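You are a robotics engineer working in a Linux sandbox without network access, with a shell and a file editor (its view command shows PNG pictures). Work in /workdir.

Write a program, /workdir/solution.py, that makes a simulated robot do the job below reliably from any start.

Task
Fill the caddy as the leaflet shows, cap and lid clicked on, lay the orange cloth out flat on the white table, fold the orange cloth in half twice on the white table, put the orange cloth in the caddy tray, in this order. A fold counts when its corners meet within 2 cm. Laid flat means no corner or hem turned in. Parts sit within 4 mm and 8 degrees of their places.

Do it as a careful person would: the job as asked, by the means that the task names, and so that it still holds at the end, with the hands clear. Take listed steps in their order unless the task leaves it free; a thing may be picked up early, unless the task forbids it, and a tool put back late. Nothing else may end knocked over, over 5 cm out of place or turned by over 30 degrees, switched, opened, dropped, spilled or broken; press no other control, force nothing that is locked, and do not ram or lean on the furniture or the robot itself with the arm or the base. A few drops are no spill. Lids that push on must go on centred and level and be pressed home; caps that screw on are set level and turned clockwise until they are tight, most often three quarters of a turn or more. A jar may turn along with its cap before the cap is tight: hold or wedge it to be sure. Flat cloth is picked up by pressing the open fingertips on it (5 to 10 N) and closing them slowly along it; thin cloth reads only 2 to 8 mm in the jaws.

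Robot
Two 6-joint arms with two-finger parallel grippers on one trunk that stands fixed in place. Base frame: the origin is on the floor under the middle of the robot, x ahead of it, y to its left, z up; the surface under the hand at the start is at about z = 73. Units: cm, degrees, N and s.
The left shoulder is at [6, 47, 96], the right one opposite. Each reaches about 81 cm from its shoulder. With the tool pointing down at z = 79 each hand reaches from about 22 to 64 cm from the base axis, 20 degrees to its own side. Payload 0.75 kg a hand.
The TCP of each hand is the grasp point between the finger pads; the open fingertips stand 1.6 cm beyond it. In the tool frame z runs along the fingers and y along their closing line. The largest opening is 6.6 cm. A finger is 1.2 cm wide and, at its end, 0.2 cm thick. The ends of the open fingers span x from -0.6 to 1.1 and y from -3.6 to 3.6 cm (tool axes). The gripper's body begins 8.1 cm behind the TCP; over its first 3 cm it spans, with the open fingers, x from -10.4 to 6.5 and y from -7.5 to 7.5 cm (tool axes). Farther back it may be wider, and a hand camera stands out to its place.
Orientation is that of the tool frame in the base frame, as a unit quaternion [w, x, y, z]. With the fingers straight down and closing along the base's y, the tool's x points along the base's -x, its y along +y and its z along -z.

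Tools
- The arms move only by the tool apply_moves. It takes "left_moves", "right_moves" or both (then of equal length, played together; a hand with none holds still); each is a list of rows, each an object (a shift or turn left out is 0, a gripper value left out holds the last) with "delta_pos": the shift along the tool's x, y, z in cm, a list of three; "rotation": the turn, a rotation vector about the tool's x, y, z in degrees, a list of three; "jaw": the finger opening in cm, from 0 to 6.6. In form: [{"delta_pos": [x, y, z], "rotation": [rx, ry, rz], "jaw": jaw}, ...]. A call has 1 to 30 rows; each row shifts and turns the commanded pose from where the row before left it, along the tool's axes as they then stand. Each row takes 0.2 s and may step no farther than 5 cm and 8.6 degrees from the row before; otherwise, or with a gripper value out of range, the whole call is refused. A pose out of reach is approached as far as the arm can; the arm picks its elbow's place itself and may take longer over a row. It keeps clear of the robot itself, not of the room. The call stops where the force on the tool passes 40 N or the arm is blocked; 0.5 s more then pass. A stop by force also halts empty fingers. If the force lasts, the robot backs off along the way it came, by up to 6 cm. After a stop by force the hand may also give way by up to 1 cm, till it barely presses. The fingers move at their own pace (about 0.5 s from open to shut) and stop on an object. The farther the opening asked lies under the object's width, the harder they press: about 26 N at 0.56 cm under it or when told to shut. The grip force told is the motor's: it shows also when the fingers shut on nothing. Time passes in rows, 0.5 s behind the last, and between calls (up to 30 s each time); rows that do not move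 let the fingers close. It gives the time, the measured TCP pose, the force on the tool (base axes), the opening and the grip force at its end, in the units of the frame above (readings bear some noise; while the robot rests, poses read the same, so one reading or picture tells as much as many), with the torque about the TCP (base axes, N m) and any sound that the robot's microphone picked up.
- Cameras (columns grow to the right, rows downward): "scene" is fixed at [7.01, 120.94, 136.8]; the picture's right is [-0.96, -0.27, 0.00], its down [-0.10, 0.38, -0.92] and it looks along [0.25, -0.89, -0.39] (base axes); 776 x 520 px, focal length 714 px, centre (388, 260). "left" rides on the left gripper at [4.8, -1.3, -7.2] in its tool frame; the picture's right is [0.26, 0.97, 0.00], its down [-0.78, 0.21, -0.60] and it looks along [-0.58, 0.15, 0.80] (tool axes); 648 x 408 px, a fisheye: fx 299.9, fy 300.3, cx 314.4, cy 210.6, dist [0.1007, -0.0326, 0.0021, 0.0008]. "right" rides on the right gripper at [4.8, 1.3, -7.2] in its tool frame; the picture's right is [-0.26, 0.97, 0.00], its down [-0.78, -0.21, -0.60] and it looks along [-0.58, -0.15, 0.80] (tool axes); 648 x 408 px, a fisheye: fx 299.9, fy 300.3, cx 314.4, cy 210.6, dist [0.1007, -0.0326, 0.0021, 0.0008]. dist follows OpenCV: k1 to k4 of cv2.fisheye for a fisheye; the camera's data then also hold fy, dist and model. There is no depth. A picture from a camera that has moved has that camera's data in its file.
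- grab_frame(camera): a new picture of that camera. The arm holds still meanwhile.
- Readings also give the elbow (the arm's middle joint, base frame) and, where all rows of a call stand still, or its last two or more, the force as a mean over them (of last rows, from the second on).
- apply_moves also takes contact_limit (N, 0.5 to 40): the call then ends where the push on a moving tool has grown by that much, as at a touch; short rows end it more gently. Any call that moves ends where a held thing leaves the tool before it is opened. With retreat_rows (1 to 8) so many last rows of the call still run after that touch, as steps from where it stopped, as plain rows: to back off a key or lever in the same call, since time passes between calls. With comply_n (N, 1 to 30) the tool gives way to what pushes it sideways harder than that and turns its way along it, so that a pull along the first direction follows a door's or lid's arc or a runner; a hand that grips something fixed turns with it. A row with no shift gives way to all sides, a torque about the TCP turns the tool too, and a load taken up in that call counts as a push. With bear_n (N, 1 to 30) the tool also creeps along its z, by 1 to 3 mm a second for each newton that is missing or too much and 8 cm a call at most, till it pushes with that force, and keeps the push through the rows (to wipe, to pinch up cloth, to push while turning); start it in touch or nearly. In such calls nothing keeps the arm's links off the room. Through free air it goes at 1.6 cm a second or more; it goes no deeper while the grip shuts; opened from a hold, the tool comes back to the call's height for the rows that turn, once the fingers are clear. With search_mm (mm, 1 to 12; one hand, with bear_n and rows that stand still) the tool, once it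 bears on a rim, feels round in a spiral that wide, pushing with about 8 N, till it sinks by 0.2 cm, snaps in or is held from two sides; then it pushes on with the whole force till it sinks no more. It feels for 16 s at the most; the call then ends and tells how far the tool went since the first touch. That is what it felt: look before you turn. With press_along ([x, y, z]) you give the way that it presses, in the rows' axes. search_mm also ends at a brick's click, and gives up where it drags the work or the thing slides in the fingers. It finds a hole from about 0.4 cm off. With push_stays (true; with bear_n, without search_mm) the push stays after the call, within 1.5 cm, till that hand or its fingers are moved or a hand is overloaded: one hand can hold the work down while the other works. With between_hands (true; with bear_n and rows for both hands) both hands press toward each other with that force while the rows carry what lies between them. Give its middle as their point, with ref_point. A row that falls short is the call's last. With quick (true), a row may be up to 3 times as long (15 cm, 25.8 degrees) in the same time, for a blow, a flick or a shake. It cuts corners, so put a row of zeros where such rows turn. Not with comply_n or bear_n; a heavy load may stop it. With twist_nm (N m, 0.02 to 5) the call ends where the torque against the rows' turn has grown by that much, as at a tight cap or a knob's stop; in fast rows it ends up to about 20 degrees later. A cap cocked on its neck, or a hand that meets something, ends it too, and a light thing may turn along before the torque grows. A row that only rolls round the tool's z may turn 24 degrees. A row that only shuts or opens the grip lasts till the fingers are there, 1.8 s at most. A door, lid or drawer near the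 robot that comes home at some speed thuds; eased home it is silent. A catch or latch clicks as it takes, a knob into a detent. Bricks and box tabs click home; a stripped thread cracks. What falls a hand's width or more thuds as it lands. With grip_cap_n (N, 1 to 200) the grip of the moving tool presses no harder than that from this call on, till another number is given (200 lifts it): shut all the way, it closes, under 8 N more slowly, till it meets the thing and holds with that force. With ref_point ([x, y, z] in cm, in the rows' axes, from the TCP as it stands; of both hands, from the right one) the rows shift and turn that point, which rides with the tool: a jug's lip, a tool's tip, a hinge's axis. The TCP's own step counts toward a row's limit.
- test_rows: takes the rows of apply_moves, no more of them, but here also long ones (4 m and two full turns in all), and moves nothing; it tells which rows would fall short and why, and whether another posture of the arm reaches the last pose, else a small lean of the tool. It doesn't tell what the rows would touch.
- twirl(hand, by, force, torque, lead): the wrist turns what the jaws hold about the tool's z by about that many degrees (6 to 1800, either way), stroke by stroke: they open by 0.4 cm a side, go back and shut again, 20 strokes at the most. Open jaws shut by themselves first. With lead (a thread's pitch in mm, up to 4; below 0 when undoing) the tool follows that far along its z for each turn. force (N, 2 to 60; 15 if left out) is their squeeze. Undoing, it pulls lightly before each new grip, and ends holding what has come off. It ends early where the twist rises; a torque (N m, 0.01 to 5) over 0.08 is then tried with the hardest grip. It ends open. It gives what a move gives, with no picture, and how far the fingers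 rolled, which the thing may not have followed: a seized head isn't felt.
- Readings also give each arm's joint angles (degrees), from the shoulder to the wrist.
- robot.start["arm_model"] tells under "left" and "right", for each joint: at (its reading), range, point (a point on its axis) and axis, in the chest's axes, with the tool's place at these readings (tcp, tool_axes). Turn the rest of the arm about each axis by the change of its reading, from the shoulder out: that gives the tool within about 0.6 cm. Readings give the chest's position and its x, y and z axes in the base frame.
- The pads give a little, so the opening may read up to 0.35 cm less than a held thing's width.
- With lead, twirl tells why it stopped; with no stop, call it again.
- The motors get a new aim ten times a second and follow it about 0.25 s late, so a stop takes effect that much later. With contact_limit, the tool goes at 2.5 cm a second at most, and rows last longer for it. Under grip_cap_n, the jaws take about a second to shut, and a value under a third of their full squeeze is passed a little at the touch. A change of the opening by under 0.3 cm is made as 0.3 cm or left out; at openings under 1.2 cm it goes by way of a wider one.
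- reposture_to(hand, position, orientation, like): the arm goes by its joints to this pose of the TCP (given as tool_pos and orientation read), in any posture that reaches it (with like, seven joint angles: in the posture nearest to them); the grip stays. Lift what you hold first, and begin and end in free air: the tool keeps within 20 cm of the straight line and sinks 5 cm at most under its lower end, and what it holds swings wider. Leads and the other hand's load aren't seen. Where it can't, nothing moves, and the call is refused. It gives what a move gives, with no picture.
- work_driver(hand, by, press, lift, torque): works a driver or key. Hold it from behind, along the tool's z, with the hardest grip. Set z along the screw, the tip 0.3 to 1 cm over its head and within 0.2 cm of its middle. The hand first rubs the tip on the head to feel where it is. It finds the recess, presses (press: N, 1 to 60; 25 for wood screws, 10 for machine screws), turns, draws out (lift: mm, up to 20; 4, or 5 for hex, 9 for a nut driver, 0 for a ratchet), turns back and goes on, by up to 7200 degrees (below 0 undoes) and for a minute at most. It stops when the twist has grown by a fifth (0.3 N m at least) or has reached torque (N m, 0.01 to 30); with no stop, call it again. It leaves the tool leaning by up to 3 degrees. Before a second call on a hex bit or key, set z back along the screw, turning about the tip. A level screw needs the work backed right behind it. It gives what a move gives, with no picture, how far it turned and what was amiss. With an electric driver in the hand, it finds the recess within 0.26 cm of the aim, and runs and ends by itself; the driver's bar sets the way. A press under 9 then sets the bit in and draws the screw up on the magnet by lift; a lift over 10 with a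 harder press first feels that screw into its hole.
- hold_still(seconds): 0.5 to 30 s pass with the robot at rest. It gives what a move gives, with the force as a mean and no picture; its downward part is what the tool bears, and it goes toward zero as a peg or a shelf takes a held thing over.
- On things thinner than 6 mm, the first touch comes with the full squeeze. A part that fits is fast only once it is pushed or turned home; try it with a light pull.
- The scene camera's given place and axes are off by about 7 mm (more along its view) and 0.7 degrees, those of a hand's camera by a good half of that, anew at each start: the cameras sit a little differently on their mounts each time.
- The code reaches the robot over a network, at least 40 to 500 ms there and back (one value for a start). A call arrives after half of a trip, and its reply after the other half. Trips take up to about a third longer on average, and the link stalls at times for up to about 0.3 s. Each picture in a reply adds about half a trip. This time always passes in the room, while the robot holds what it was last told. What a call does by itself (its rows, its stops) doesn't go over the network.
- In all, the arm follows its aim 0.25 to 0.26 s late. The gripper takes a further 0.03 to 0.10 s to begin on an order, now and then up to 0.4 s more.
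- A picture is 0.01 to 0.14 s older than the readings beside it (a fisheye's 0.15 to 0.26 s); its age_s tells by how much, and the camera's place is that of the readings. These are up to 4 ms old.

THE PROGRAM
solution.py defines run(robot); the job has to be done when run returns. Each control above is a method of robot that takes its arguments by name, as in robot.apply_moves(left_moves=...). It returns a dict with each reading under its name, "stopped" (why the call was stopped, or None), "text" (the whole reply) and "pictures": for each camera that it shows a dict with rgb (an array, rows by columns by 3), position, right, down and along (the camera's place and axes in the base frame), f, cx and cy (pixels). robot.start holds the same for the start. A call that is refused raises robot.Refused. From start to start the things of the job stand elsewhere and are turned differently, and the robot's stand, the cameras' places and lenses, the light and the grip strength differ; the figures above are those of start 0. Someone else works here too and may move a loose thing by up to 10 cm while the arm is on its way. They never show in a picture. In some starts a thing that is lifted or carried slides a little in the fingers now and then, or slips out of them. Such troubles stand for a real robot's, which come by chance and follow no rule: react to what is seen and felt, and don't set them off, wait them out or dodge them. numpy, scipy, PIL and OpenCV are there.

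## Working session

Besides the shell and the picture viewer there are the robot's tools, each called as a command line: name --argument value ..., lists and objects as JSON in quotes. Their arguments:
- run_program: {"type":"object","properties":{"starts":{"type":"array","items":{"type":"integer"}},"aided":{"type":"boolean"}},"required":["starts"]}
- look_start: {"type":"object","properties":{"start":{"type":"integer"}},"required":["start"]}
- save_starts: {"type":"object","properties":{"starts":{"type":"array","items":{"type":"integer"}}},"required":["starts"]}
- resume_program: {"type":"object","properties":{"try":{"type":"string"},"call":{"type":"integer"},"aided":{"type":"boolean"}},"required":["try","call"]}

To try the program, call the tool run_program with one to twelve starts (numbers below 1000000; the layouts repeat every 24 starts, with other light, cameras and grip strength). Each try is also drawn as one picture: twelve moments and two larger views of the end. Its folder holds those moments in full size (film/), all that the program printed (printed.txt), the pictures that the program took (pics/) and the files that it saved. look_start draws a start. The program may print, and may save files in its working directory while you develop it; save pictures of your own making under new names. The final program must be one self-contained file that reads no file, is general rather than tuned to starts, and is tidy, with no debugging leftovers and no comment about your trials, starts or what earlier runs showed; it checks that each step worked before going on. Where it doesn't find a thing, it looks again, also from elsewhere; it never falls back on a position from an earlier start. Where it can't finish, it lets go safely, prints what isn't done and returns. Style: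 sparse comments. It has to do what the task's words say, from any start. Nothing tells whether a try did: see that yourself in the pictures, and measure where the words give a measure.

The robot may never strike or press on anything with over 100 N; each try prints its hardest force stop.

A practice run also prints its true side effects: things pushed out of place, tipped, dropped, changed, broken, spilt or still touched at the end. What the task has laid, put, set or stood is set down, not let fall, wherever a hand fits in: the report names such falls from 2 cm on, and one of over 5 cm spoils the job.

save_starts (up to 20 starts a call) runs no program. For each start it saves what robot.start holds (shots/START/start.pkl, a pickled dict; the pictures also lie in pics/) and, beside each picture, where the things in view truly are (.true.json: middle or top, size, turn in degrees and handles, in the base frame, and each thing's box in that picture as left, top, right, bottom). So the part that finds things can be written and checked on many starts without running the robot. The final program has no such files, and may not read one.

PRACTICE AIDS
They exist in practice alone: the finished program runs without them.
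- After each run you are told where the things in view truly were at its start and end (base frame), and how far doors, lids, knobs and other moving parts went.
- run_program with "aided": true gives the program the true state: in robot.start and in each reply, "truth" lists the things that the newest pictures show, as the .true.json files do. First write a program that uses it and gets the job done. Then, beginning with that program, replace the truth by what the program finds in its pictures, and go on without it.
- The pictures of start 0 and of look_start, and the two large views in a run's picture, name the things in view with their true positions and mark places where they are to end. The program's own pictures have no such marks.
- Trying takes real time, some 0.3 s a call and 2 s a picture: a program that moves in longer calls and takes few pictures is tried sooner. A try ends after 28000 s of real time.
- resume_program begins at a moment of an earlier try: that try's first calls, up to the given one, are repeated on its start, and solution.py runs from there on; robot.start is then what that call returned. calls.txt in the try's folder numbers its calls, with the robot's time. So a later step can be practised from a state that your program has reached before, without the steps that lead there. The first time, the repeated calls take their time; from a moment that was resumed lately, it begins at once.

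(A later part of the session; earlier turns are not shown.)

```bash
cd /workdir && ls && wc -l src/*.py exp/*.py && cat src/a_core.py src/b_view.py
```

```text
exp
mk.sh
pics
runs
shots
solution.py
src
start0
tmp
   75 src/a_core.py
  135 src/b_view.py
  316 src/c_models.py
  190 src/d_arm.py
   64 src/e_cell.py
  109 src/f_sheet.py
  274 src/g_cloth.py
   29 exp/c1.py
   24 exp/c2.py
   58 exp/c3.py
   22 exp/c4.py
   41 exp/clothlog.py
   81 exp/common.py
   17 exp/e1.py
   17 exp/e2.py
 1452 total
import itertools
import math

import cv2
import numpy as np
from scipy import ndimage
from scipy.optimize import least_squares
from scipy.spatial.transform import Rotation

UP = np.array([0.0, 0.0, 1.0])
TABLE = 73.0
UPPER_ARM, FOREARM, HAND, LOWEST_RISE = 30.59, 30.0, 19.97, 8.7


class Trouble(Exception):
    """A step that cannot be finished."""


def vec(*a):
    return np.array(a, float)


def norm(v):
    return float(np.linalg.norm(v))


def unit(v):
    return np.asarray(v, float) / max(norm(v), 1e-9)


def at(xy, z):
    return vec(xy[0], xy[1], z)


def wrap(a, period=360.0):
    return (a + period / 2) % period - period / 2


def heading(v):
    return math.degrees(math.atan2(v[1], v[0]))


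def toward(angle):
    return vec(math.cos(math.radians(angle)), math.sin(math.radians(angle)))


def turn(rotvec_deg):
    return Rotation.from_rotvec(np.radians(rotvec_deg)).as_matrix()


def turn_of(matrix):
    return np.degrees(Rotation.from_matrix(matrix).as_rotvec())


def tipped(tilt):
    return turn([tilt[1], -tilt[0], 0])


def attitude(yaw, tilt=(0, 0)):
    """Tool axes. The camera looks toward yaw; the fingers are tipped toward tilt, by its length in degrees."""
    return tipped(tilt) @ turn([0, 0, yaw]) @ np.diag([-1.0, 1.0, -1.0])


def angles_of(R):
    tilt = math.degrees(math.acos(np.clip(-R[2, 2], -1, 1))) * unit(R[:2, 2])
    return heading(-(tipped(tilt).T @ R)[:, 0]), tilt


def pose(p, yaw, tilt=(0, 0)):
    """A hand's pose as six numbers that may be interpolated."""
    return np.r_[p, yaw, tilt].astype(float)


def axes(q):
    return attitude(q[3], q[4:])


# ---------------------------------------------------------------- pictures

COLOURS = {'red': (3, 9, 0.35), 'orange': (23.5, 9, 0.33), 'yellow': (52, 8, 0.45), 'blue': (209, 12, 0.33),
           'purple': (275, 20, 0.25)}  # hue, its tolerance, least saturation


class View:
    """A picture and the pose of the camera that took it."""

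    def __init__(self, picture):
        self.rgb = cv2.GaussianBlur(np.asarray(picture['rgb'], np.float32), (0, 0), 0.8)
        self.grey = self.rgb.mean(2)
        u, _, vt = np.linalg.svd(np.column_stack([picture['right'], picture['down'], picture['along']]))
        self.R, self.p = u @ vt, vec(*picture['position'])
        self.focal = vec(picture['f'], picture.get('fy', picture['f']))
        self.centre = vec(picture['cx'], picture['cy'])
        self.angle = np.linspace(0, 1.5, 600)
        if picture.get('model') == 'fisheye':
            self.radius = self.angle * np.polyval(np.r_[np.ravel(picture['dist'])[::-1], 1], self.angle ** 2)
        else:
            self.radius = np.tan(self.angle)
        rows, cols = np.indices(self.grey.shape)
        self.clear = np.hypot((cols - self.centre[0]) / self.focal[0], (rows - self.centre[1]) / self.focal[1]) < 1.08
        self.clear[:2] = self.clear[-2:] = self.clear[:, :2] = self.clear[:, -2:] = False
        px = self.rgb[::4, ::4][self.clear[::4, ::4]]
        plain = np.ptp(px, axis=1) < 0.35 * px.max(1) + 1
        px = px[plain] if plain.sum() > 200 else px
        self.white = np.median(px[px.mean(1) >= np.percentile(px.mean(1), 70)], 0) + 1
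        self.hsv = cv2.cvtColor((self.rgb / self.white).astype(np.float32), cv2.COLOR_RGB2HSV)

    def tint(self, colour):
        """How strongly each pixel shows a colour."""
        if colour == 'white':
            return 0.5 * (1 - self.hsv[..., 1]) * self.hsv[..., 2]
        hue, tolerance, _ = COLOURS[colour]
        off = np.abs(wrap(self.hsv[..., 0] - hue)) / tolerance
        return self.hsv[..., 1] * self.hsv[..., 2] * np.clip(2 - off, 0, 1)

    def mask(self, colour):
        hue, tolerance, least = COLOURS[colour]
        h, s, v = np.moveaxis(self.hsv, -1, 0)
        return (np.abs(wrap(h - hue)) < tolerance) & (s > least) & (s * v > 0.07)

    def image_of(self, local):
        r = np.hypot(local[..., 0], local[..., 1]) + 1e-9
        scale = np.interp(np.arctan2(r, local[..., 2]), self.angle, self.radius) / r
        return self.centre + self.focal * local[..., :2] * scale[..., None]

    def pixels(self, points):
        return self.image_of((np.asarray(points, float) - self.p) @ self.R)

    def rays(self, pixels):
        q = (np.asarray(pixels, float) - self.centre) / self.focal
        r = np.hypot(q[..., 0], q[..., 1]) + 1e-9
        angle = np.interp(r, self.radius, self.angle)
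        return np.concatenate([q * (np.sin(angle) / r)[..., None], np.cos(angle)[..., None]], -1) @ self.R.T

    def on_level(self, pixels, z):
        d = self.rays(pixels)
        return self.p + d * ((z - self.p[2]) / np.minimum(d[..., 2], -1e-3))[..., None]

    def sees(self, pixels):
        return sample(self.clear.view(np.uint8), pixels, cv2.INTER_NEAREST) > 0


def sample(image, pixels, mode=cv2.INTER_LINEAR):
    q = np.asarray(pixels, np.float32)
    flat = q.reshape(-1, 2)
    padded = np.zeros((max(1, -(-len(flat) // 256)) * 256, 2), np.float32)
    padded[:len(flat)] = flat
    out = cv2.remap(image, padded.reshape(-1, 256, 2), None, mode)
    return out.reshape(-1, *image.shape[2:])[:len(flat)].reshape(q.shape[:-1] + image.shape[2:])


def segment(a, b, step):
    """Points along a line, each with a close neighbour that gives its direction."""
    a, b = np.asarray(a, float), np.asarray(b, float)
    n = max(2, int(norm(b - a) / step))
    points = a + np.outer((np.arange(n) + 0.5) / n, b - a)
    return np.stack([points, points + 0.01 * unit(b - a)], 1)


def arc(centre, radius, start=0.0, end=2 * math.pi, n=48):
    a = (start + (end - start) * (np.arange(n) + 0.5) / n)[:, None] + vec(0, 0.01 * np.sign(end - start))
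    return centre + radius * np.stack([np.cos(a), np.sin(a), 0 * a], -1)


def normals_of(pairs):
    t = pairs[:, 1] - pairs[:, 0]
    return np.column_stack([t[:, 1], -t[:, 0]]) / (np.linalg.norm(t, axis=1, keepdims=True) + 1e-12)


def nearest_edges(image, pixels, normals, signs, reach, least):
    """Offset along each normal to the best step of the given sign, and whether there is one."""
    steps = np.arange(-reach - 2, reach + 3)
    profile = sample(image, pixels[:, None] + steps[None, :, None] * normals[:, None])
    slope = (profile[:, 2:] - profile[:, :-2]) * np.reshape(signs, (-1, 1))
    left, mid, right = slope[:, :-2], slope[:, 1:-1], slope[:, 2:]
    steps = steps[2:-2]
    peaks = np.where((mid >= left) & (mid > right) & (mid > least), np.sqrt(np.abs(mid)), 0)
    peaks = peaks * np.exp(-0.5 * (steps / (0.6 * reach + 0.5)) ** 2)
    k, rows = peaks.argmax(1), np.arange(len(pixels))
    a, b, c = left[rows, k], mid[rows, k], right[rows, k]
    return steps[k] + np.clip(0.5 * (c - a) / np.maximum(2 * b - a - c, 1e-6), -0.5, 0.5), peaks[rows, k] > 0


def fit_edges(image, edges, x, prior, reaches, least):
    """Fits parameters x so that a model's edges lie on the picture's.

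    edges(x) gives the signs of the edges in view and a function from parameters to their pixel pairs.
    prior is (mean, spread) of x. Gives x, the share of edge points that fit, and their number.
    """
    x = np.array(x, float)
    mean, spread = (np.asarray(a, float) for a in prior)
    share, count = 0.0, 0
    for reach in reaches:
        signs, place = edges(x)
        if len(signs) < 8:
            return x, 0.0, 0
        pairs = place(x)
        base, normals = pairs[:, 0], normals_of(pairs)
        offset, found = nearest_edges(image, base, normals, signs, reach, least)
        jac = np.column_stack([((place(x + 1e-3 * e)[:, 0] - base) * normals).sum(1) / 1e-3 for e in np.eye(len(x))])
        step, miss = np.zeros(len(x)), offset
        for width in (reach, 0.5 * reach, 0.3 * reach, 0.2 * reach + 0.2):
            w = found / (1 + (miss / width) ** 2) ** 2 / (0.15 * reach + 0.7) ** 2
            step = np.linalg.solve(jac.T @ (w[:, None] * jac) + np.diag(spread ** -2),
                                   jac.T @ (w * offset) + (mean - x) * spread ** -2)
            miss = offset - jac @ step
        x = x + step
        count = int((found & (np.abs(miss) < 1.2)).sum())
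        share = count / len(signs)
    return x, share, count
```

```bash
cd /workdir && cat src/d_arm.py src/e_cell.py
```

```text
# ---------------------------------------------------------------- the arms

def raised(q, by):
    return q + vec(0, 0, by, 0, 0, 0)


def tip_of(q):
    return q[:3] + axes(q) @ PAD


def tip_pose(p, yaw, tilt=(0, 0)):
    return pose(p - attitude(yaw, tilt) @ PAD, yaw, tilt)


def clearance(q, gap, balls):
    """Least distance from the hand at a pose to balls (x, y, z, radius)."""
    x, y, z = ((balls[:, :3] - q[:3]) @ axes(q)).T
    y, back = np.abs(y), np.clip(PAD[2] - z, 0, 7)

    def box(x0, x1, y0, y1, end):
        return np.linalg.norm([np.maximum(np.maximum(x0 - x, x - x1), 0), np.maximum(np.maximum(y0 - y, y - y1), 0),
                               np.maximum(z - end, 0)], axis=0)

    fingers = box(-0.16 - 0.4 * back, 0.83 + 0.31 * back, gap / 2, gap / 2 + 0.25 + 0.41 * back, PAD[2])
    body = np.minimum.reduce([box(-3.5, 3.5, 0, 7.5, -8), box(-10.4, 0, 0, 3.2, -8), box(0, 6.5, 0, 3.2, -6.3)])
    return float((np.minimum(fingers, body) - balls[:, 3]).min())


def hand_balls(q):
    balls = np.array([(0, 0, -1, 2.8), (0, 0, -5.5, 4), (0, 5, -10, 3), (0, -5, -10, 3), (-7.5, 0, -11, 3.3),
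                      (4, 0, -9, 2.8), (0, 0, -12, 4.5), (0, 0, -19, 4.5)])
    return np.column_stack([q[:3] + balls[:, :3] @ axes(q).T, balls[:, 3]])


class Arm:
    """One arm. Poses are true ones: the readings, corrected by what the camera has shown."""

    def __init__(self, rig, side):
        self.rig, self.side, self.sign = rig, side, 1 if side == 'left' else -1
        self.shoulder = vec(*rig.robot.start['arm_model'][side]['point'][1]) + rig.robot.start['chest position']
        self.mount = Mount(side)
        self.twist, self.shift = np.eye(3), np.zeros(3)
        self.read(rig.robot.start)
        self.sync()

    def read(self, reply):
        w, x, y, z = reply[self.side + '_orientation']
        self.read_p, self.read_R = vec(*reply[self.side + '_tool_pos']), Rotation.from_quat([x, y, z, w]).as_matrix()
        self.gap, self.force = reply[self.side + '_finger_gap'], vec(*reply[self.side + '_force'])

    def sync(self, deeper=0.0):
        self.aim_p, self.aim_R = self.read_p - deeper * UP, self.read_R

    def bound_drift(self):
        """In free air the command lies no farther from the reading than friction can hold the arm."""
        self.aim_p = self.read_p + np.clip(self.aim_p - self.read_p, (-0.7, -0.7, -0.6), (0.7, 0.7, 1.6))

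    @property
    def p(self):
        return self.read_p + self.shift

    @property
    def R(self):
        return self.twist @ self.read_R

    def as_pose(self, p, R):
        yaw, tilt = angles_of(R)
        return pose(p, self.azimuth(p) + wrap(yaw - self.azimuth(p)), tilt)

    @property
    def now(self):
        return self.as_pose(self.p, self.R)

    @property
    def aim(self):
        return self.as_pose(self.aim_p + self.shift, self.twist @ self.aim_R)

    def azimuth(self, p):
        return heading(p[:2] - self.shoulder[:2])

    def spare(self, q):
        """By about how many cm a pose lies within reach."""
        along = self.twist.T @ axes(q)[:, 2]
        wrist = q[:3] - self.shift - HAND * along - self.shoulder
        r, z, span = norm(wrist[:2]), wrist[2], norm(wrist)
        rise = heading((r, z)) + math.degrees(math.acos(min(1.0, span / (UPPER_ARM + FOREARM))))
        elbow = UPPER_ARM * toward(rise)
        bend = math.degrees(math.acos(unit(wrist - at(elbow[0] * unit(wrist[:2]), elbow[1])) @ along))
        outer = UPPER_ARM + FOREARM - span
        if heading((r, z)) < LOWEST_RISE and r > UPPER_ARM:
            outer = FOREARM - norm(vec(r, z) - UPPER_ARM * toward(LOWEST_RISE))
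        return min(outer, span - 16, (bend - 15) / 5, (124 - bend) / 3, (170 - abs(wrap(q[3] - self.azimuth(q)))) / 5)

    def eased(self, q, spare=1.0, most=70):
        """The pose, leaned outward about the fingertips as far as is needed to reach it."""
        tip, best = tip_of(q), q
        for lean in np.arange(0, min(most, 38 + 3 * (tip[2] - TABLE)) - norm(q[4:]), 1.5):
            best = max(best, tip_pose(tip, q[3], q[4:] + lean * toward(self.azimuth(tip))), key=self.spare)
            if self.spare(best) >= spare:
                break
        return best

    def tip_at(self, p, yaw=None, tilt=(0, 0)):
        return self.eased(tip_pose(p, self.azimuth(p) if yaw is None else self.yaw_at(p, yaw), tilt))

    def yaw_at(self, p, yaw):
        return self.azimuth(p) + wrap(yaw - self.azimuth(p))

    @property
    def tip(self):
        return self.p + self.R @ PAD

    def rows(self, poses, jaw=None):
        rows = []
        for q in poses:
            p, R = q[:3] - self.shift, self.twist.T @ axes(q)
            row = {'delta_pos': ((p - self.aim_p) @ self.aim_R).tolist(), 'rotation': turn_of(self.aim_R.T @ R).tolist()}
            rows.append(row if jaw is None else dict(row, jaw=float(jaw)))
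            self.aim_p, self.aim_R = p, R
        return rows

    def go(self, *way, **options):
        return self.rig.go({self: way}, **options)

    def by(self, shift, **options):
        return self.go(self.aim + np.r_[shift, 0, 0, 0], **options)

    def jaw(self, opening, **options):
        return self.go(self.aim, jaw=opening, **options)

    def look(self):
        """A picture whose pose is that of the hand as corrected so far."""
        if self.gap > 2:
            self.bound_drift()
        return self.placed(View(self.rig.robot.grab_frame(camera=self.side)['pictures'][self.side]))

    def placed(self, view):
        if self.mount.share < 0.85 and self.gap > 2:
            self.mount.measure(view, self.gap)
        view.read_p, view.read_R = self.read_p, self.read_R
        view.tool_p, view.tool_R = self.p, self.R
        view.p, view.R = self.p + self.R @ self.mount.p, self.R @ self.mount.R
        view.clear &= ~self.mount.fingers(view, self.gap)
        return view

    def correct(self, view):
        """Takes the hand's true pose from a view that was located."""
        view.tool_R = view.R @ self.mount.R.T
        view.tool_p = view.p - view.tool_R @ self.mount.p
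        self.twist, self.shift = view.tool_R @ view.read_R.T, view.tool_p - view.read_p


def in_steps(paths, cm, degrees):
    fine = {arm: path[:1] for arm, path in paths.items()}
    for goals in list(zip(*paths.values()))[1:]:
        spans = [goal - fine[arm][-1] for arm, goal in zip(paths, goals)]
        n = max(1, *(math.ceil(max(norm(s[:3]) / cm, norm(s[3:]) / degrees)) for s in spans))
        for arm, span in zip(paths, spans):
            fine[arm] += [fine[arm][-1] + span * k / n for k in range(1, n + 1)]
    return fine


class Rig:
    def __init__(self, robot):
        self.robot = robot
        self.left, self.right = Arm(self, 'left'), Arm(self, 'right')
        self.arms = (self.left, self.right)
        self.heard = ''

    def go(self, ways, step=4.0, jaw=None, rest=0, **options):
        """Moves hands through equally many poses, in time with each other. Gives why it stopped, or None."""
        paths = in_steps({arm: [arm.aim, *way] for arm, way in ways.items()}, step, 7.0)
        paths = in_steps({arm: path[:1] + [arm.eased(q, 0.5) for q in path[1:]] for arm, path in paths.items()}, 4.9, 8.2)
        return self.play({arm: arm.rows(path[1:] + [path[-1]] * rest, jaw) for arm, path in paths.items()}, **options)

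    def play(self, rows, **options):
        self.heard = ''
        for k in range(0, max(map(len, rows.values())), 30):
            reply = self.robot.apply_moves(**{arm.side + '_moves': r[k:k + 30] for arm, r in rows.items()}, **options)
            self.heard += reply['text']
            stopped = reply['stopped'] or ('out of reach' if 'out of reach' in reply['text'] else None)
            for arm in self.arms:
                arm.read(reply)
                if arm in rows and (stopped or 'bear_n' in options):
                    arm.sync(0.0 if stopped else 0.6)
            if stopped:
                return stopped
        return None


# ---------------------------------------------------------------- the work place

class Cell(Rig):
    """The arms, and the caddy by which their readings are corrected."""

    def __init__(self, robot):
        super().__init__(robot)
        self.caddy = None
        self.first = {arm: arm.placed(View(robot.start['pictures'][arm.side])) for arm in self.arms}

    def home(self, arm):
        return pose(arm.shoulder + vec(25, -3 * arm.sign, 4), 0)

    def park(self, *arms):
        ways = {}
        for arm in arms:
            if norm(arm.aim - self.home(arm)) > 3:
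                high = arm.aim
                high[2] = max(high[2], 90)
                ways[arm] = [high, self.home(arm)]
        if ways:
            self.go(ways, step=4.8)

    def facing(self, arm, p, target):
        """A pose at p that has the target in the open part of the picture."""
        yaw = arm.azimuth(p) + np.clip(wrap(heading(target - p) - arm.azimuth(p)), -150, 150)
        lean = math.degrees(math.atan2(norm((target - p)[:2]) + 4.8, p[2] + 7.2 - target[2])) - 22
        return pose(p, yaw, np.clip(lean, -15, 45) * toward(yaw))

    def sight(self, arm, view, slack, tilt, guesses=1):
        """Places a view by the caddy, and the hand with it."""
        before = view.R, view.p
        share, count = self.caddy.locate(view, view.tool_p, slack, tilt, guesses)
        if share < 0.45 or count < 90:
            view.R, view.p = before
            return False
        arm.correct(view)
        return True

    def find_caddy(self):
        arm, view = self.right, self.first[self.right]
        for p in ((34, -20, 108), (34, -40, 108), (34, -5, 108), None):
            self.caddy = Caddy.guess(view)
            if self.sight(arm, view, 3, 3.5, 8):
                return view
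            if p is None:
                raise Trouble('the caddy was not found')
            self.park(self.left)
            arm.go(pose(p, 0, (5, 0)), rest=1)
            view = arm.look()

    def settle_frame(self, views):
        """Sets the caddy where the right hand's readings agree best with the views that were placed by it."""
        seen, read = np.array([v.tool_p for v in views]), np.array([v.read_p for v in views])
        a, b = seen[:, :2] - seen[:, :2].mean(0), read[:, :2] - read[:, :2].mean(0)
        spin = turn([0, 0, heading((np.sum(a * b), np.sum(a[:, 0] * b[:, 1] - a[:, 1] * b[:, 0])))])
        shift = at(read.mean(0) - spin @ seen.mean(0), 0)
        self.caddy.origin = spin @ self.caddy.origin + shift
        self.caddy.yaw += turn_of(spin)[2]
        for view in views:
            view.R, view.p = spin @ view.R, spin @ view.p + shift
            self.right.correct(view)
```

```bash
cd /workdir && cat src/g_cloth.py exp/common.py exp/clothlog.py exp/c4.py
```

```text
# ---------------------------------------------------------------- laying out and folding

class Pinch:
    def __init__(self, arm, q, opening, cost):
        self.arm, self.q, self.opening, self.cost = arm, q, opening, cost
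        self.spot = tip_of(q)[:2]


class ClothWork:
    OPENING, FORCE, MARGIN = 3.0, 6, 0.6

    def __init__(self, cell):
        self.cell, self.left, self.right = cell, cell.left, cell.right
        self.front, self.back, right_end, left_end = cell.free_table()
        self.y = float(np.clip(0, right_end + 20, max(right_end + 20, left_end - 24)))
        self.views, self.held_at = [], None

    def survey(self):
        middle = vec(self.front + 17, self.y)
        self.cell.go({arm: [raised(arm.aim, max(0, 80 - arm.aim[2])),
                            pose(at(middle + (-8, 20 * arm.sign), 115), -85 * arm.sign, (0, -5 * arm.sign))]
                      for arm in self.cell.arms}, step=4.8, jaw=6.6, rest=1)
        self.views = [arm.look() for arm in self.cell.arms]
        sheet = Sheet(self.views)
        if not sheet.found:
            raise Trouble('the cloth was not found')
        return sheet

    def plan_pinch(self, arm, sheet, spot, closing, opening, spin=0.0, turns=range(-90, 90, 15), others=()):
        """The best pinch near a spot with both fingertips on the cloth, or None.

        closing: the heading that the fingers should close along; spin: how far the hand will be turned after.
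        """
        balls = np.vstack([self.cell.obstacles(), *[hand_balls(q) for q in others]])
        middles = spot + np.moveaxis(np.mgrid[-7:7.1:0.2, -7:7.1:0.2], 0, -1).reshape(-1, 2)
        best = None
        for off in turns:
            line = toward(closing + off)
            ends = [s * (opening / 2 + 0.1) * line + t * across(line) for s in (-1, 1) for t in (-0.5, 0.5)]
            margin = np.min([sheet.depth(middles + end) for end in ends], axis=0)
            costs = np.linalg.norm(middles - spot, axis=1) + 5 * np.maximum(self.MARGIN - margin, 0) + 0.02 * abs(off)
            p = at(middles[costs.argmin()], TABLE)
            for yaw in (arm.yaw_at(p, closing + off + s) for s in (-90, 90)):
                for lean in sorted(range(-36, 37, 3), key=abs):
                    cost = costs.min() + 0.02 * abs(lean) + 0.006 * abs(yaw + spin)
                    if best and cost > best.cost or abs(yaw + spin - arm.azimuth(vec(42, self.y))) > 150:
                        break
                    q = tip_pose(p, yaw, lean * toward(yaw))
                    if arm.spare(q) > 0.8 and min(clearance(raised(q, z), opening, balls) for z in (0, 4)) > 0.8:
                        best = Pinch(arm, q, opening, cost)
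                        break
        return best

    def hover(self, pinches):
        ways = {}
        for pinch in pinches:
            over = pinch.arm.eased(raised(pinch.q, 10))
            ways[pinch.arm] = [raised(over, np.clip(pinch.arm.aim[2] - over[2], 0, 7)), over]
        self.cell.go(ways, step=4.8, jaw=6.6, rest=1)

    def pinch(self, plan, spot, force=None):
        """Looks closely from above the planned pinch, then presses and closes. Gives the pinch that holds, or None."""
        arm, force = plan.arm, force or self.FORCE
        for attempt in range(3):
            sheet = Sheet(self.views, [arm.look()])
            closing, opening = plan.q[3] + 90, plan.opening + 0.5 * attempt
            self.MARGIN = 0.6 + 0.3 * attempt
            pinch = sheet.found and self.plan_pinch(arm, sheet, spot, closing, opening, -plan.q[3], (0, -15, 15))
            self.MARGIN = 0.6
            if not pinch:
                return None
            q = pinch.q - np.r_[0.3 * toward(arm.azimuth(pinch.q)), 0, 0, 0, 0]
            arm.go(raised(q, 5), raised(q, 0.6), jaw=opening)
            jaws = np.linspace(opening, 0, int(opening / 0.45) + 1)[1:]
            rows = [{}] * 4 + [{'jaw': float(j), 'delta_pos': [0, 0, 0.002]} for j in jaws] + [{}] * 2
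            self.cell.play({arm: rows}, bear_n=force + 1.5 * attempt, press_along=(-UP @ arm.R).tolist())
            self.note_pinch(pinch, sheet, attempt)
            if arm.gap > 0.08:
                pinch.spot = arm.tip[:2]
                return pinch
            arm.go(raised(pinch.q, 3), jaw=2.0)
            self.hover([pinch])
        return None

    def note_pinch(self, *a):
        pass

    def release(self, pinches):
        self.cell.play({p.arm: [{'jaw': float(j), 'delta_pos': [0, 0, -0.002]} for j in np.linspace(0.8, p.opening + 0.5, 3)]
                        + p.arm.rows([raised(p.arm.aim, z) for z in (0, 1.5, 3.5, 7)]) for p in pinches})

    def plan_pair(self, sheet, a, b):
        """Pinches at two spots, the left hand's first, and the turn that sets them side by side."""
        a, b = (a, b) if a[1] > b[1] else (b, a)
        spin = wrap(90 - heading(a - b))
        first = self.plan_pinch(self.left, sheet, a, heading(a - b), self.OPENING, spin)
        second = first and self.plan_pinch(self.right, sheet, b, heading(a - b), self.OPENING, spin, others=[first.q])
        return second and ((first, second), (a, b), spin)

    def choices(self, sheet):
        """Pairs of spots to lift the cloth by, the likeliest first."""
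        pairs = []
        for a, b in itertools.permutations(sheet.corners, 2):
            length, line = norm(b.p - a.p), unit(b.p - a.p)
            edge = sheet.between(a, b)
            stray = np.abs((edge - a.p) @ across(line)).max()
            if self.held_at is not None and 13 < length < SIDE + 2 and stray < 2.5 and len(edge) * sheet.STEP < 1.3 * length:
                was_held = max(abs(a.p[0] - self.held_at), abs(b.p[0] - self.held_at)) < 7
                pairs.append((1 + length / SIDE + 0.3 * (a.trueness + b.trueness) - 0.12 * stray - was_held
                              + 0.2 * abs(line[1]), a.p, b.p, True))
            elif length > 12 and a.index < b.index:
                spots = [c.p + np.clip(max(c.runs) - 3, 0, 5) * c.sides[int(np.argmax(c.runs))] for c in (a, b)]
                sharp = sum(np.clip((130 - c.angle) / 40, 0, 1) - 0.3 * min(c.blunt, 2) for c in (a, b))
                pairs.append((length / 40 + 0.2 * sharp + 0.2 * abs(line[1]), *spots, False))
        return [pair[1:] for pair in sorted(pairs, key=lambda pair: -pair[0])]

    def side_by_side(self, yaws, x, span, z):
        return {arm: [arm.tip_at(vec(x, self.y + arm.sign * span / 2, z), yaw)] for arm, yaw in yaws.items()}

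    def holding(self):
        return min(self.left.gap, self.right.gap) > 0.08

    def spread(self, sheet, plans, spots, spin):
        """Lifts the cloth by two spots, draws it taut and trails it onto the table."""
        self.hover(plans)
        pinches = [self.pinch(plan, spot) for plan, spot in zip(plans, spots)]
        if not all(pinches):
            return self.release([p for p in pinches if p] or plans)
        a, b = (p.spot for p in pinches)
        yaws = {p.arm: p.q[3] + spin for p in pinches}
        span = max(norm(a - b) - 0.5, 16.5)
        outward = (sheet.middle - (a + b) / 2) @ across(unit(a - b)) > 2.5
        reach = 6 + math.sqrt(68 ** 2 - (47 + abs(self.y) - 13) ** 2)
        near, far = self.front + 3.5, min(self.back - 3, reach)
        start, end = (self.front - 3, min(far - 1.5, near + SIDE + 1)) if outward else (far, near)
        high = self.side_by_side(yaws, start, span, TABLE + 31)
        self.cell.go({arm: [raised(arm.aim, 8), (raised(arm.aim, 30) + way[0]) / 2, *way] for arm, way in high.items()})
        while span < 37 and self.holding():
            wanted = span + 2.5
            self.cell.go(self.side_by_side(yaws, start, wanted, TABLE + 31))
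            span = min(wanted, norm(self.left.tip - self.right.tip) + 0.5)
            self.note_stretch(wanted, span)
            if wanted - span > 0.7:
                span -= 1.2
                break
        hang = np.interp(span, (27, 35), (27, 20))
        ways = {arm: [] for arm in yaws}
        for share, z in ((0, hang + 3), (0.14, hang - 0.5), (0.5, 0.55 * hang), (0.85, 3.5), (0.96, 1.2), (1, 0.4)):
            for arm, way in self.side_by_side(yaws, start + share * (end - start), span, TABLE + z).items():
                ways[arm] += way
        if self.holding() and self.cell.go(ways, step=3) is None:
            self.held_at = end
        else:
            self.cell.go(self.side_by_side(yaws, self.front + 17, span, TABLE + 2))
            self.held_at = None
        self.release(pinches)

    def note_stretch(self, *a):
        pass

    def shake_out(self, sheet):
        """Lifts the cloth by one corner and trails it across the middle of the table."""
        plans = [(self.plan_pinch(arm, sheet, c.p, heading(sum(c.sides)) + 90, self.OPENING), c)
                 for c in sheet.corners for arm in self.cell.arms]
        plans = [(plan, c) for plan, c in plans if plan]
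        if not plans:
            raise Trouble('the cloth is out of reach')
        plan, corner = min(plans, key=lambda pc: pc[0].cost + pc[1].angle / 30)
        arm = plan.arm
        self.hover([plan])
        pinch = self.pinch(plan, corner.p)
        if pinch:
            way = [arm.tip_at(vec(self.front + x, self.y + arm.sign * y, TABLE + z)) for x, y, z in
                   ((19, -12, 38), (19, -9, 33), (17, 6, 14), (15, 15, 3), (14.5, 17, 0.4))]
            arm.go(raised(arm.aim, 8), raised(arm.aim, 22), *way)
            self.release([pinch])
        self.held_at = None

    def square(self):
        """The cloth's corners if it lies flat, else None."""
        for views in ([self.views[0]], [self.views[1]], self.views):
            corners, stray = Sheet(views).quad()
            if stray < 1.3:
                sides = np.linalg.norm(corners - np.roll(corners, 1, 0), axis=1)
                diagonals = np.linalg.norm(corners[:2] - corners[2:], axis=1)
                if sides.min() > SIDE - 1.5 and diagonals.min() > 1.414 * SIDE - 2.5:
                    return corners
        return None

    def lay_flat(self):
        areas = []
        for _ in range(14):
            sheet = self.survey()
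            corners = self.square()
            if corners is not None:
                return corners
            areas.append(sheet.area)
            plan = next(filter(None, (self.plan_pair(sheet, a, b) for a, b, _ in self.choices(sheet)[:8])), None)
            stuck = len(areas) > 2 and max(areas[-2:]) < min(areas[-3] + 40, 0.7 * SIDE ** 2)
            if plan and not stuck:
                self.spread(sheet, *plan)
            else:
                self.shake_out(sheet)
                areas = []
        raise Trouble('the cloth would not lie flat')

    FOLD_LEAN, FOLD_OVER = 20, 0.0

    def first_fold(self, corners):
        """Takes the far edge over to the near one."""
        sheet = Sheet(self.views)
        order = corners[np.argsort(corners[:, 0])]
        near, far = (pair[np.argsort(-pair[:, 1])] for pair in (order[:2], order[2:]))
        closing = heading(far[0] - far[1])
        plans = [self.plan_pinch(arm, sheet, p, closing, self.OPENING, turns=(0, -15, 15, -30, 30))
                 for arm, p in zip(self.cell.arms, far)]
        self.hover(plans)
        pinches = [self.pinch(plan, p) for plan, p in zip(plans, far)]
        if not all(pinches):
            return self.release([p for p in pinches if p] or plans)
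        self.fold_over(pinches, far, near, unit(near.mean(0) - far.mean(0)))

    def fold_over(self, pinches, sources, targets, way):
        def pose_at(pinch, p, z, lean):
            return pinch.arm.tip_at(at(p, TABLE + z), pinch.q[3], -lean * way)

        ends = []
        for pinch, source, target in zip(pinches, sources, targets):
            inset = pinch.spot - source
            ends.append(target + inset - 2 * (inset @ way) * way + self.FOLD_OVER * way)
        arch = ((0.03, 3), (0.15, 6.5), (0.35, 9.3), (0.55, 9.8), (0.72, 7.5), (0.85, 4.5))
        self.cell.go({p.arm: [pose_at(p, p.spot + s * (end - p.spot), z, 5) for s, z in arch]
                      for p, end in zip(pinches, ends)}, step=2.5, rest=1)
        self.note_fold(pinches, ends)
        self.cell.go({p.arm: [pose_at(p, end - back * way, z, self.FOLD_LEAN) for back, z in ((1, 2), (0, 0.7))]
                      for p, end in zip(pinches, ends)}, step=2, rest=1)
        self.note_fold(pinches, ends)
        self.release(pinches)

    def note_fold(self, *a):
        pass

    WIDE, HARD = 4.5, 8

    def second_fold(self):
        """Takes the left end over to the right one."""
        sheet = Sheet(self.views)
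        corners = cv2.boxPoints(cv2.minAreaRect(np.float32(sheet.outline))).astype(float)
        order = corners[np.argsort(corners[:, 1])]
        target, source = order[:2].mean(0), order[2:].mean(0)
        way = unit(target - source)
        arm = max(self.cell.arms, key=lambda arm: min(arm.spare(tip_pose(at(p, TABLE), arm.azimuth(p))) for p in (source, target)))
        plan = self.plan_pinch(arm, sheet, source, heading(way) + 90, self.WIDE, -arm.azimuth(source), (0,))
        self.hover([plan])
        pinch = self.pinch(plan, source, self.HARD)
        if pinch:
            self.fold_over([pinch], [source], [target], way)

    def stow(self):
        sheet, arm, caddy = Sheet(self.views), self.right, self.cell.caddy
        corners = cv2.boxPoints(cv2.minAreaRect(np.float32(sheet.outline))).astype(float)
        order = corners[np.argsort(corners[:, 1])]
        source = order[:2].mean(0)
        way = unit(source - order[2:].mean(0))
        plan = self.plan_pinch(arm, sheet, source - 0.8 * way, heading(way) + 90, self.WIDE + 0.5, -arm.azimuth(source), (0,))
        self.hover([plan])
        pinch = self.pinch(plan, source - 2.2 * way, self.HARD)
        if pinch:
            yaw = pinch.q[3] + wrap(caddy.yaw - 90 - heading(way))
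            poses = [arm.tip_at(caddy.world([0, y, z]), yaw) for y, z in ((8, 18), (6, 15), (2, 9), (-3, 3.5), (-5, 1.3))]
            arm.go(arm.tip_at(at(pinch.spot - 3 * way, TABLE + 7), pinch.q[3]), raised(pinch.q, 18), *poses, step=3)
            self.release([pinch])

import pickle, time, os


class Logged:
    def __init__(self, robot):
        self._r = robot; self.start = robot.start; self.Refused = robot.Refused
        self._f = open('log.pkl', 'wb'); self.n = 0; self.t0 = time.time(); self.last = robot.start; self.truth = {}
        self._dump('start', {}, robot.start)
    def _dump(self, name, kw, r):
        r = dict(r)
        for t in r.get('truth') or []: self.truth[t['name']] = t
        if r.get('pictures'):
            r['pictures'] = {c: dict(p, rgb=None) for c, p in r['pictures'].items()}
        pickle.dump((self.n, name, kw, r, time.time() - self.t0), self._f); self._f.flush()
    def __getattr__(self, name):
        fn = getattr(self._r, name)
        def call(**kw):
            r = fn(**kw); self.n += 1; self.last = r
            self._dump(name, kw, r)
            if r.get('stopped') or 'out of reach' in r['text']: note(self.n, 'STOP', (r.get('stopped') or '')[:90] or [l for l in r['text'].split(chr(10)) if 'out of reach' in l][0][:20])
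            return r
        return call

np.set_printoptions(precision=2, suppress=True, linewidth=170)
START = int(os.getcwd().split('start')[-1]) if 'start' in os.getcwd() else -1



_notes = open('notes.txt', 'w')
def note(*a):
    print(*[round(float(x), 2) if isinstance(x, (float, np.floating)) else x for x in a], file=_notes, flush=True)


def calibrate(c):
    """aided: caddy from the truth"""
    robot = c.robot
    t = robot.truth['caddy tray']; c.caddy = Caddy(t['top'][:2], t['yaw'] + 90)
    ok = c.sight(c.right, c.first[c.right], 1.5, 3.5, 8)
    note('R', ok, turn_of(c.right.twist), c.right.shift)
    c.park(c.right)
    o = c.caddy.world([3, 0, 0])
    c.left.go(c.facing(c.left, vec(30, max(o[1] + 22, -8), 98), o), rest=1)
    v = c.left.look()
    t = robot.truth['caddy tray']; c.caddy = Caddy(t['top'][:2], t['yaw'] + 90)
    note('L', c.sight(c.left, v, 0.6, 3.5, 8), turn_of(c.left.twist), c.left.shift)
    for a in c.arms: a.shift = np.zeros(3)
    c.park(c.left)


def clear_parts(c):
    o = c.caddy.origin
    for n in ['screen spray', 'putty tin', 'spray cap', 'putty lid']:
        t = c.robot.truth.get(n)
        if t is None or t['centre'][1] < o[1] + 9: continue
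        p = vec(*t['centre']); z = 77 if n == 'screen spray' else 73.3
        arm = c.right if p[1] < 0 else c.left
        q = arm.tip_at(at(p, z)); arm.go(raised(q, 14), raised(q, 3), q, jaw=6.6, step=4.8); arm.jaw(0, rest=1)
        g = arm.tip_at(vec(o[0] - 24.5, p[1], z + 14), None)
        arm.go(raised(q, 12), g, step=4.8); arm.jaw(6.6)
        if arm is c.left: c.park(arm)


def cloth(robot):
    t = robot.truth['orange cloth']
    return np.array(t['own_corners']), t


def aided_room(c):
    T = c.robot.truth; tb = T['white table']['top']; o = c.caddy.origin
    front = tb[0] - 32
    balls = [(16.5 - 2, y, 81, 2) for y in np.arange(-50, 50, 2.)]
    for e in (-9.2, 9.2):
        for u in np.arange(-9.2, 9.3, 1.0): balls += [(*c.caddy.world([u, e, 1.7]), 0.5), (*c.caddy.world([e, u, 1.7]), 0.5)]
    for (x, y, ri, ro, top), h in zip(Caddy.SOCKETS.values(), (4.6, 11.6, 11)):
        balls += [(*c.caddy.world([x, y, z]), ro) for z in np.arange(1, h - ro + 0.5, 1.0)]
    balls += [(front + 38 + 0.49 * h + 1, y, 73 + h, 1) for y in np.arange(o[1] - 10, o[1] + 44, 2) for h in np.arange(0, 27, 2)]
    balls += [(front + 25.4, o[1] + 74, 73, 11)]
    balls = np.array(balls)
    c.obstacles = lambda: balls
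    c.free_table = lambda: (front, front + 37.5, o[1] + 9.5, o[1] + 62)

def plan_pic(v, x=(20, 66), y=(-32, 36), cell=0.16):
    g = np.stack(np.meshgrid(np.arange(x[1], x[0], -cell), np.arange(y[1], y[0], -cell), indexing='ij'), -1)
    px = v.pixels(np.dstack([g, np.full(g.shape[:2], 73.2)]))
    im = sample(v.rgb / v.white * 215, px); ok = v.sees(px)
    return np.clip(im, 0, 255)[:, :, ::-1], ok, lambda p: tuple(int(round(a)) for a in ((y[1] - p[1]) / cell, (x[1] - p[0]) / cell))


class Watched(ClothWork):
    k = 0; im = None
    def save(self):
        if self.im is not None: cv2.imwrite('s%02d.png' % self.k, self.im)
    def survey(self):
        S = super().survey(); robot = self.cell.robot
        (a, oa, f), (b, ob, _) = [plan_pic(v, y=(self.y - 30, self.y + 30)) for v in self.views]
        wa, wb = oa + 1e-3, ob + 1e-3
        self.im = np.ascontiguousarray(((a * wa[..., None] + b * wb[..., None]) / (wa + wb)[..., None]).astype(np.uint8)); self.f = f; self.k += 1
        txt = ''
        if 'orange cloth' in robot.truth:
            C, t = cloth(robot); txt = '%.2f' % t['lies_open']
            for p in C: cv2.circle(self.im, f(p), 3, (255, 0, 0) if p[2] < 73.25 else (255, 255, 0), -1)
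            note(robot.n, 'SURVEY', self.k, 't', robot.last.get('time', ''), 'area', S.area / 784, 'open', txt, C.ravel())
        else: note(robot.n, 'SURVEY', self.k, 'area', S.area / 784)
        for c in S.corners: cv2.circle(self.im, f(c.p), 2, (0, 200, 0), -1)
        cv2.putText(self.im, '%d/%d a%.2f %s' % (START, self.k, S.area / 784, txt), (4, 14), 0, .5, (0, 0, 255), 1)
        self.save()
        return S
    def note_pinch(self, p, sheet, attempt):
        arm = p.arm; line = toward(p.q[3] + 90) * p.opening / 2; t = arm.tip[:2]
        m = min(sheet.depth(t + line), sheet.depth(t - line))
        note(self.cell.robot.n, ' pinch', arm.side[0], attempt, p.spot, 'off', arm.tip - at(p.spot, 73), 'yaw', round(p.q[3]), 'lean', round(norm(p.q[4:])), 'op', p.opening, 'margin', float(m), 'GAP', arm.gap)
        col = (0, 0, 0) if arm.gap > 0.08 else (0, 0, 255)
        cv2.line(self.im, self.f(t + line), self.f(t - line), col, 2); cv2.putText(self.im, '%.2f' % arm.gap, self.f(t + (1.5, 2)), 0, .4, col, 1); self.save()
    def note_stretch(self, wanted, span):
        note('   stretch', wanted, span, self.left.gap, self.right.gap)
    def note_fold(self, pinches, ends):
        for p, e in zip(pinches, ends):
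            p.arm.look(); note(self.cell.robot.n, '   fold', p.arm.side[0], 'tip', p.arm.tip, 'end', e, 'gap', p.arm.gap)
        if 'orange cloth' in self.cell.robot.truth: note('      ', cloth(self.cell.robot)[0].ravel())
    def shake_out(self, sheet):
        note('  SHAKE'); super().shake_out(sheet)

def run(robot):
    robot = Logged(robot)
    c = Cell(robot)
    calibrate(c); aided_room(c); clear_parts(c)
    w = Watched(c)
    w.FOLD_LEAN = (20, 0, 28)[START % 3]
    n = [0]; survey = w.survey
    def limited():
        S = survey(); n[0] += 1
        if n[0] > 5 and w.square() is None: raise Trouble('enough')
        return S
    w.survey = limited
    try:
        corners = w.lay_flat()
    except Trouble as e:
        note(e); return
    w.survey = survey
    note('FLAT', corners.ravel())
    w.first_fold(corners); w.survey()
    w.second_fold(); w.survey()
    w.stow(); w.right.go(w.right.tip_at(c.caddy.world([-4, -3, 25]), 20), jaw=6.6, rest=1); w.right.look(); note('END', cloth(robot)[0].ravel(), c.caddy.origin)
```

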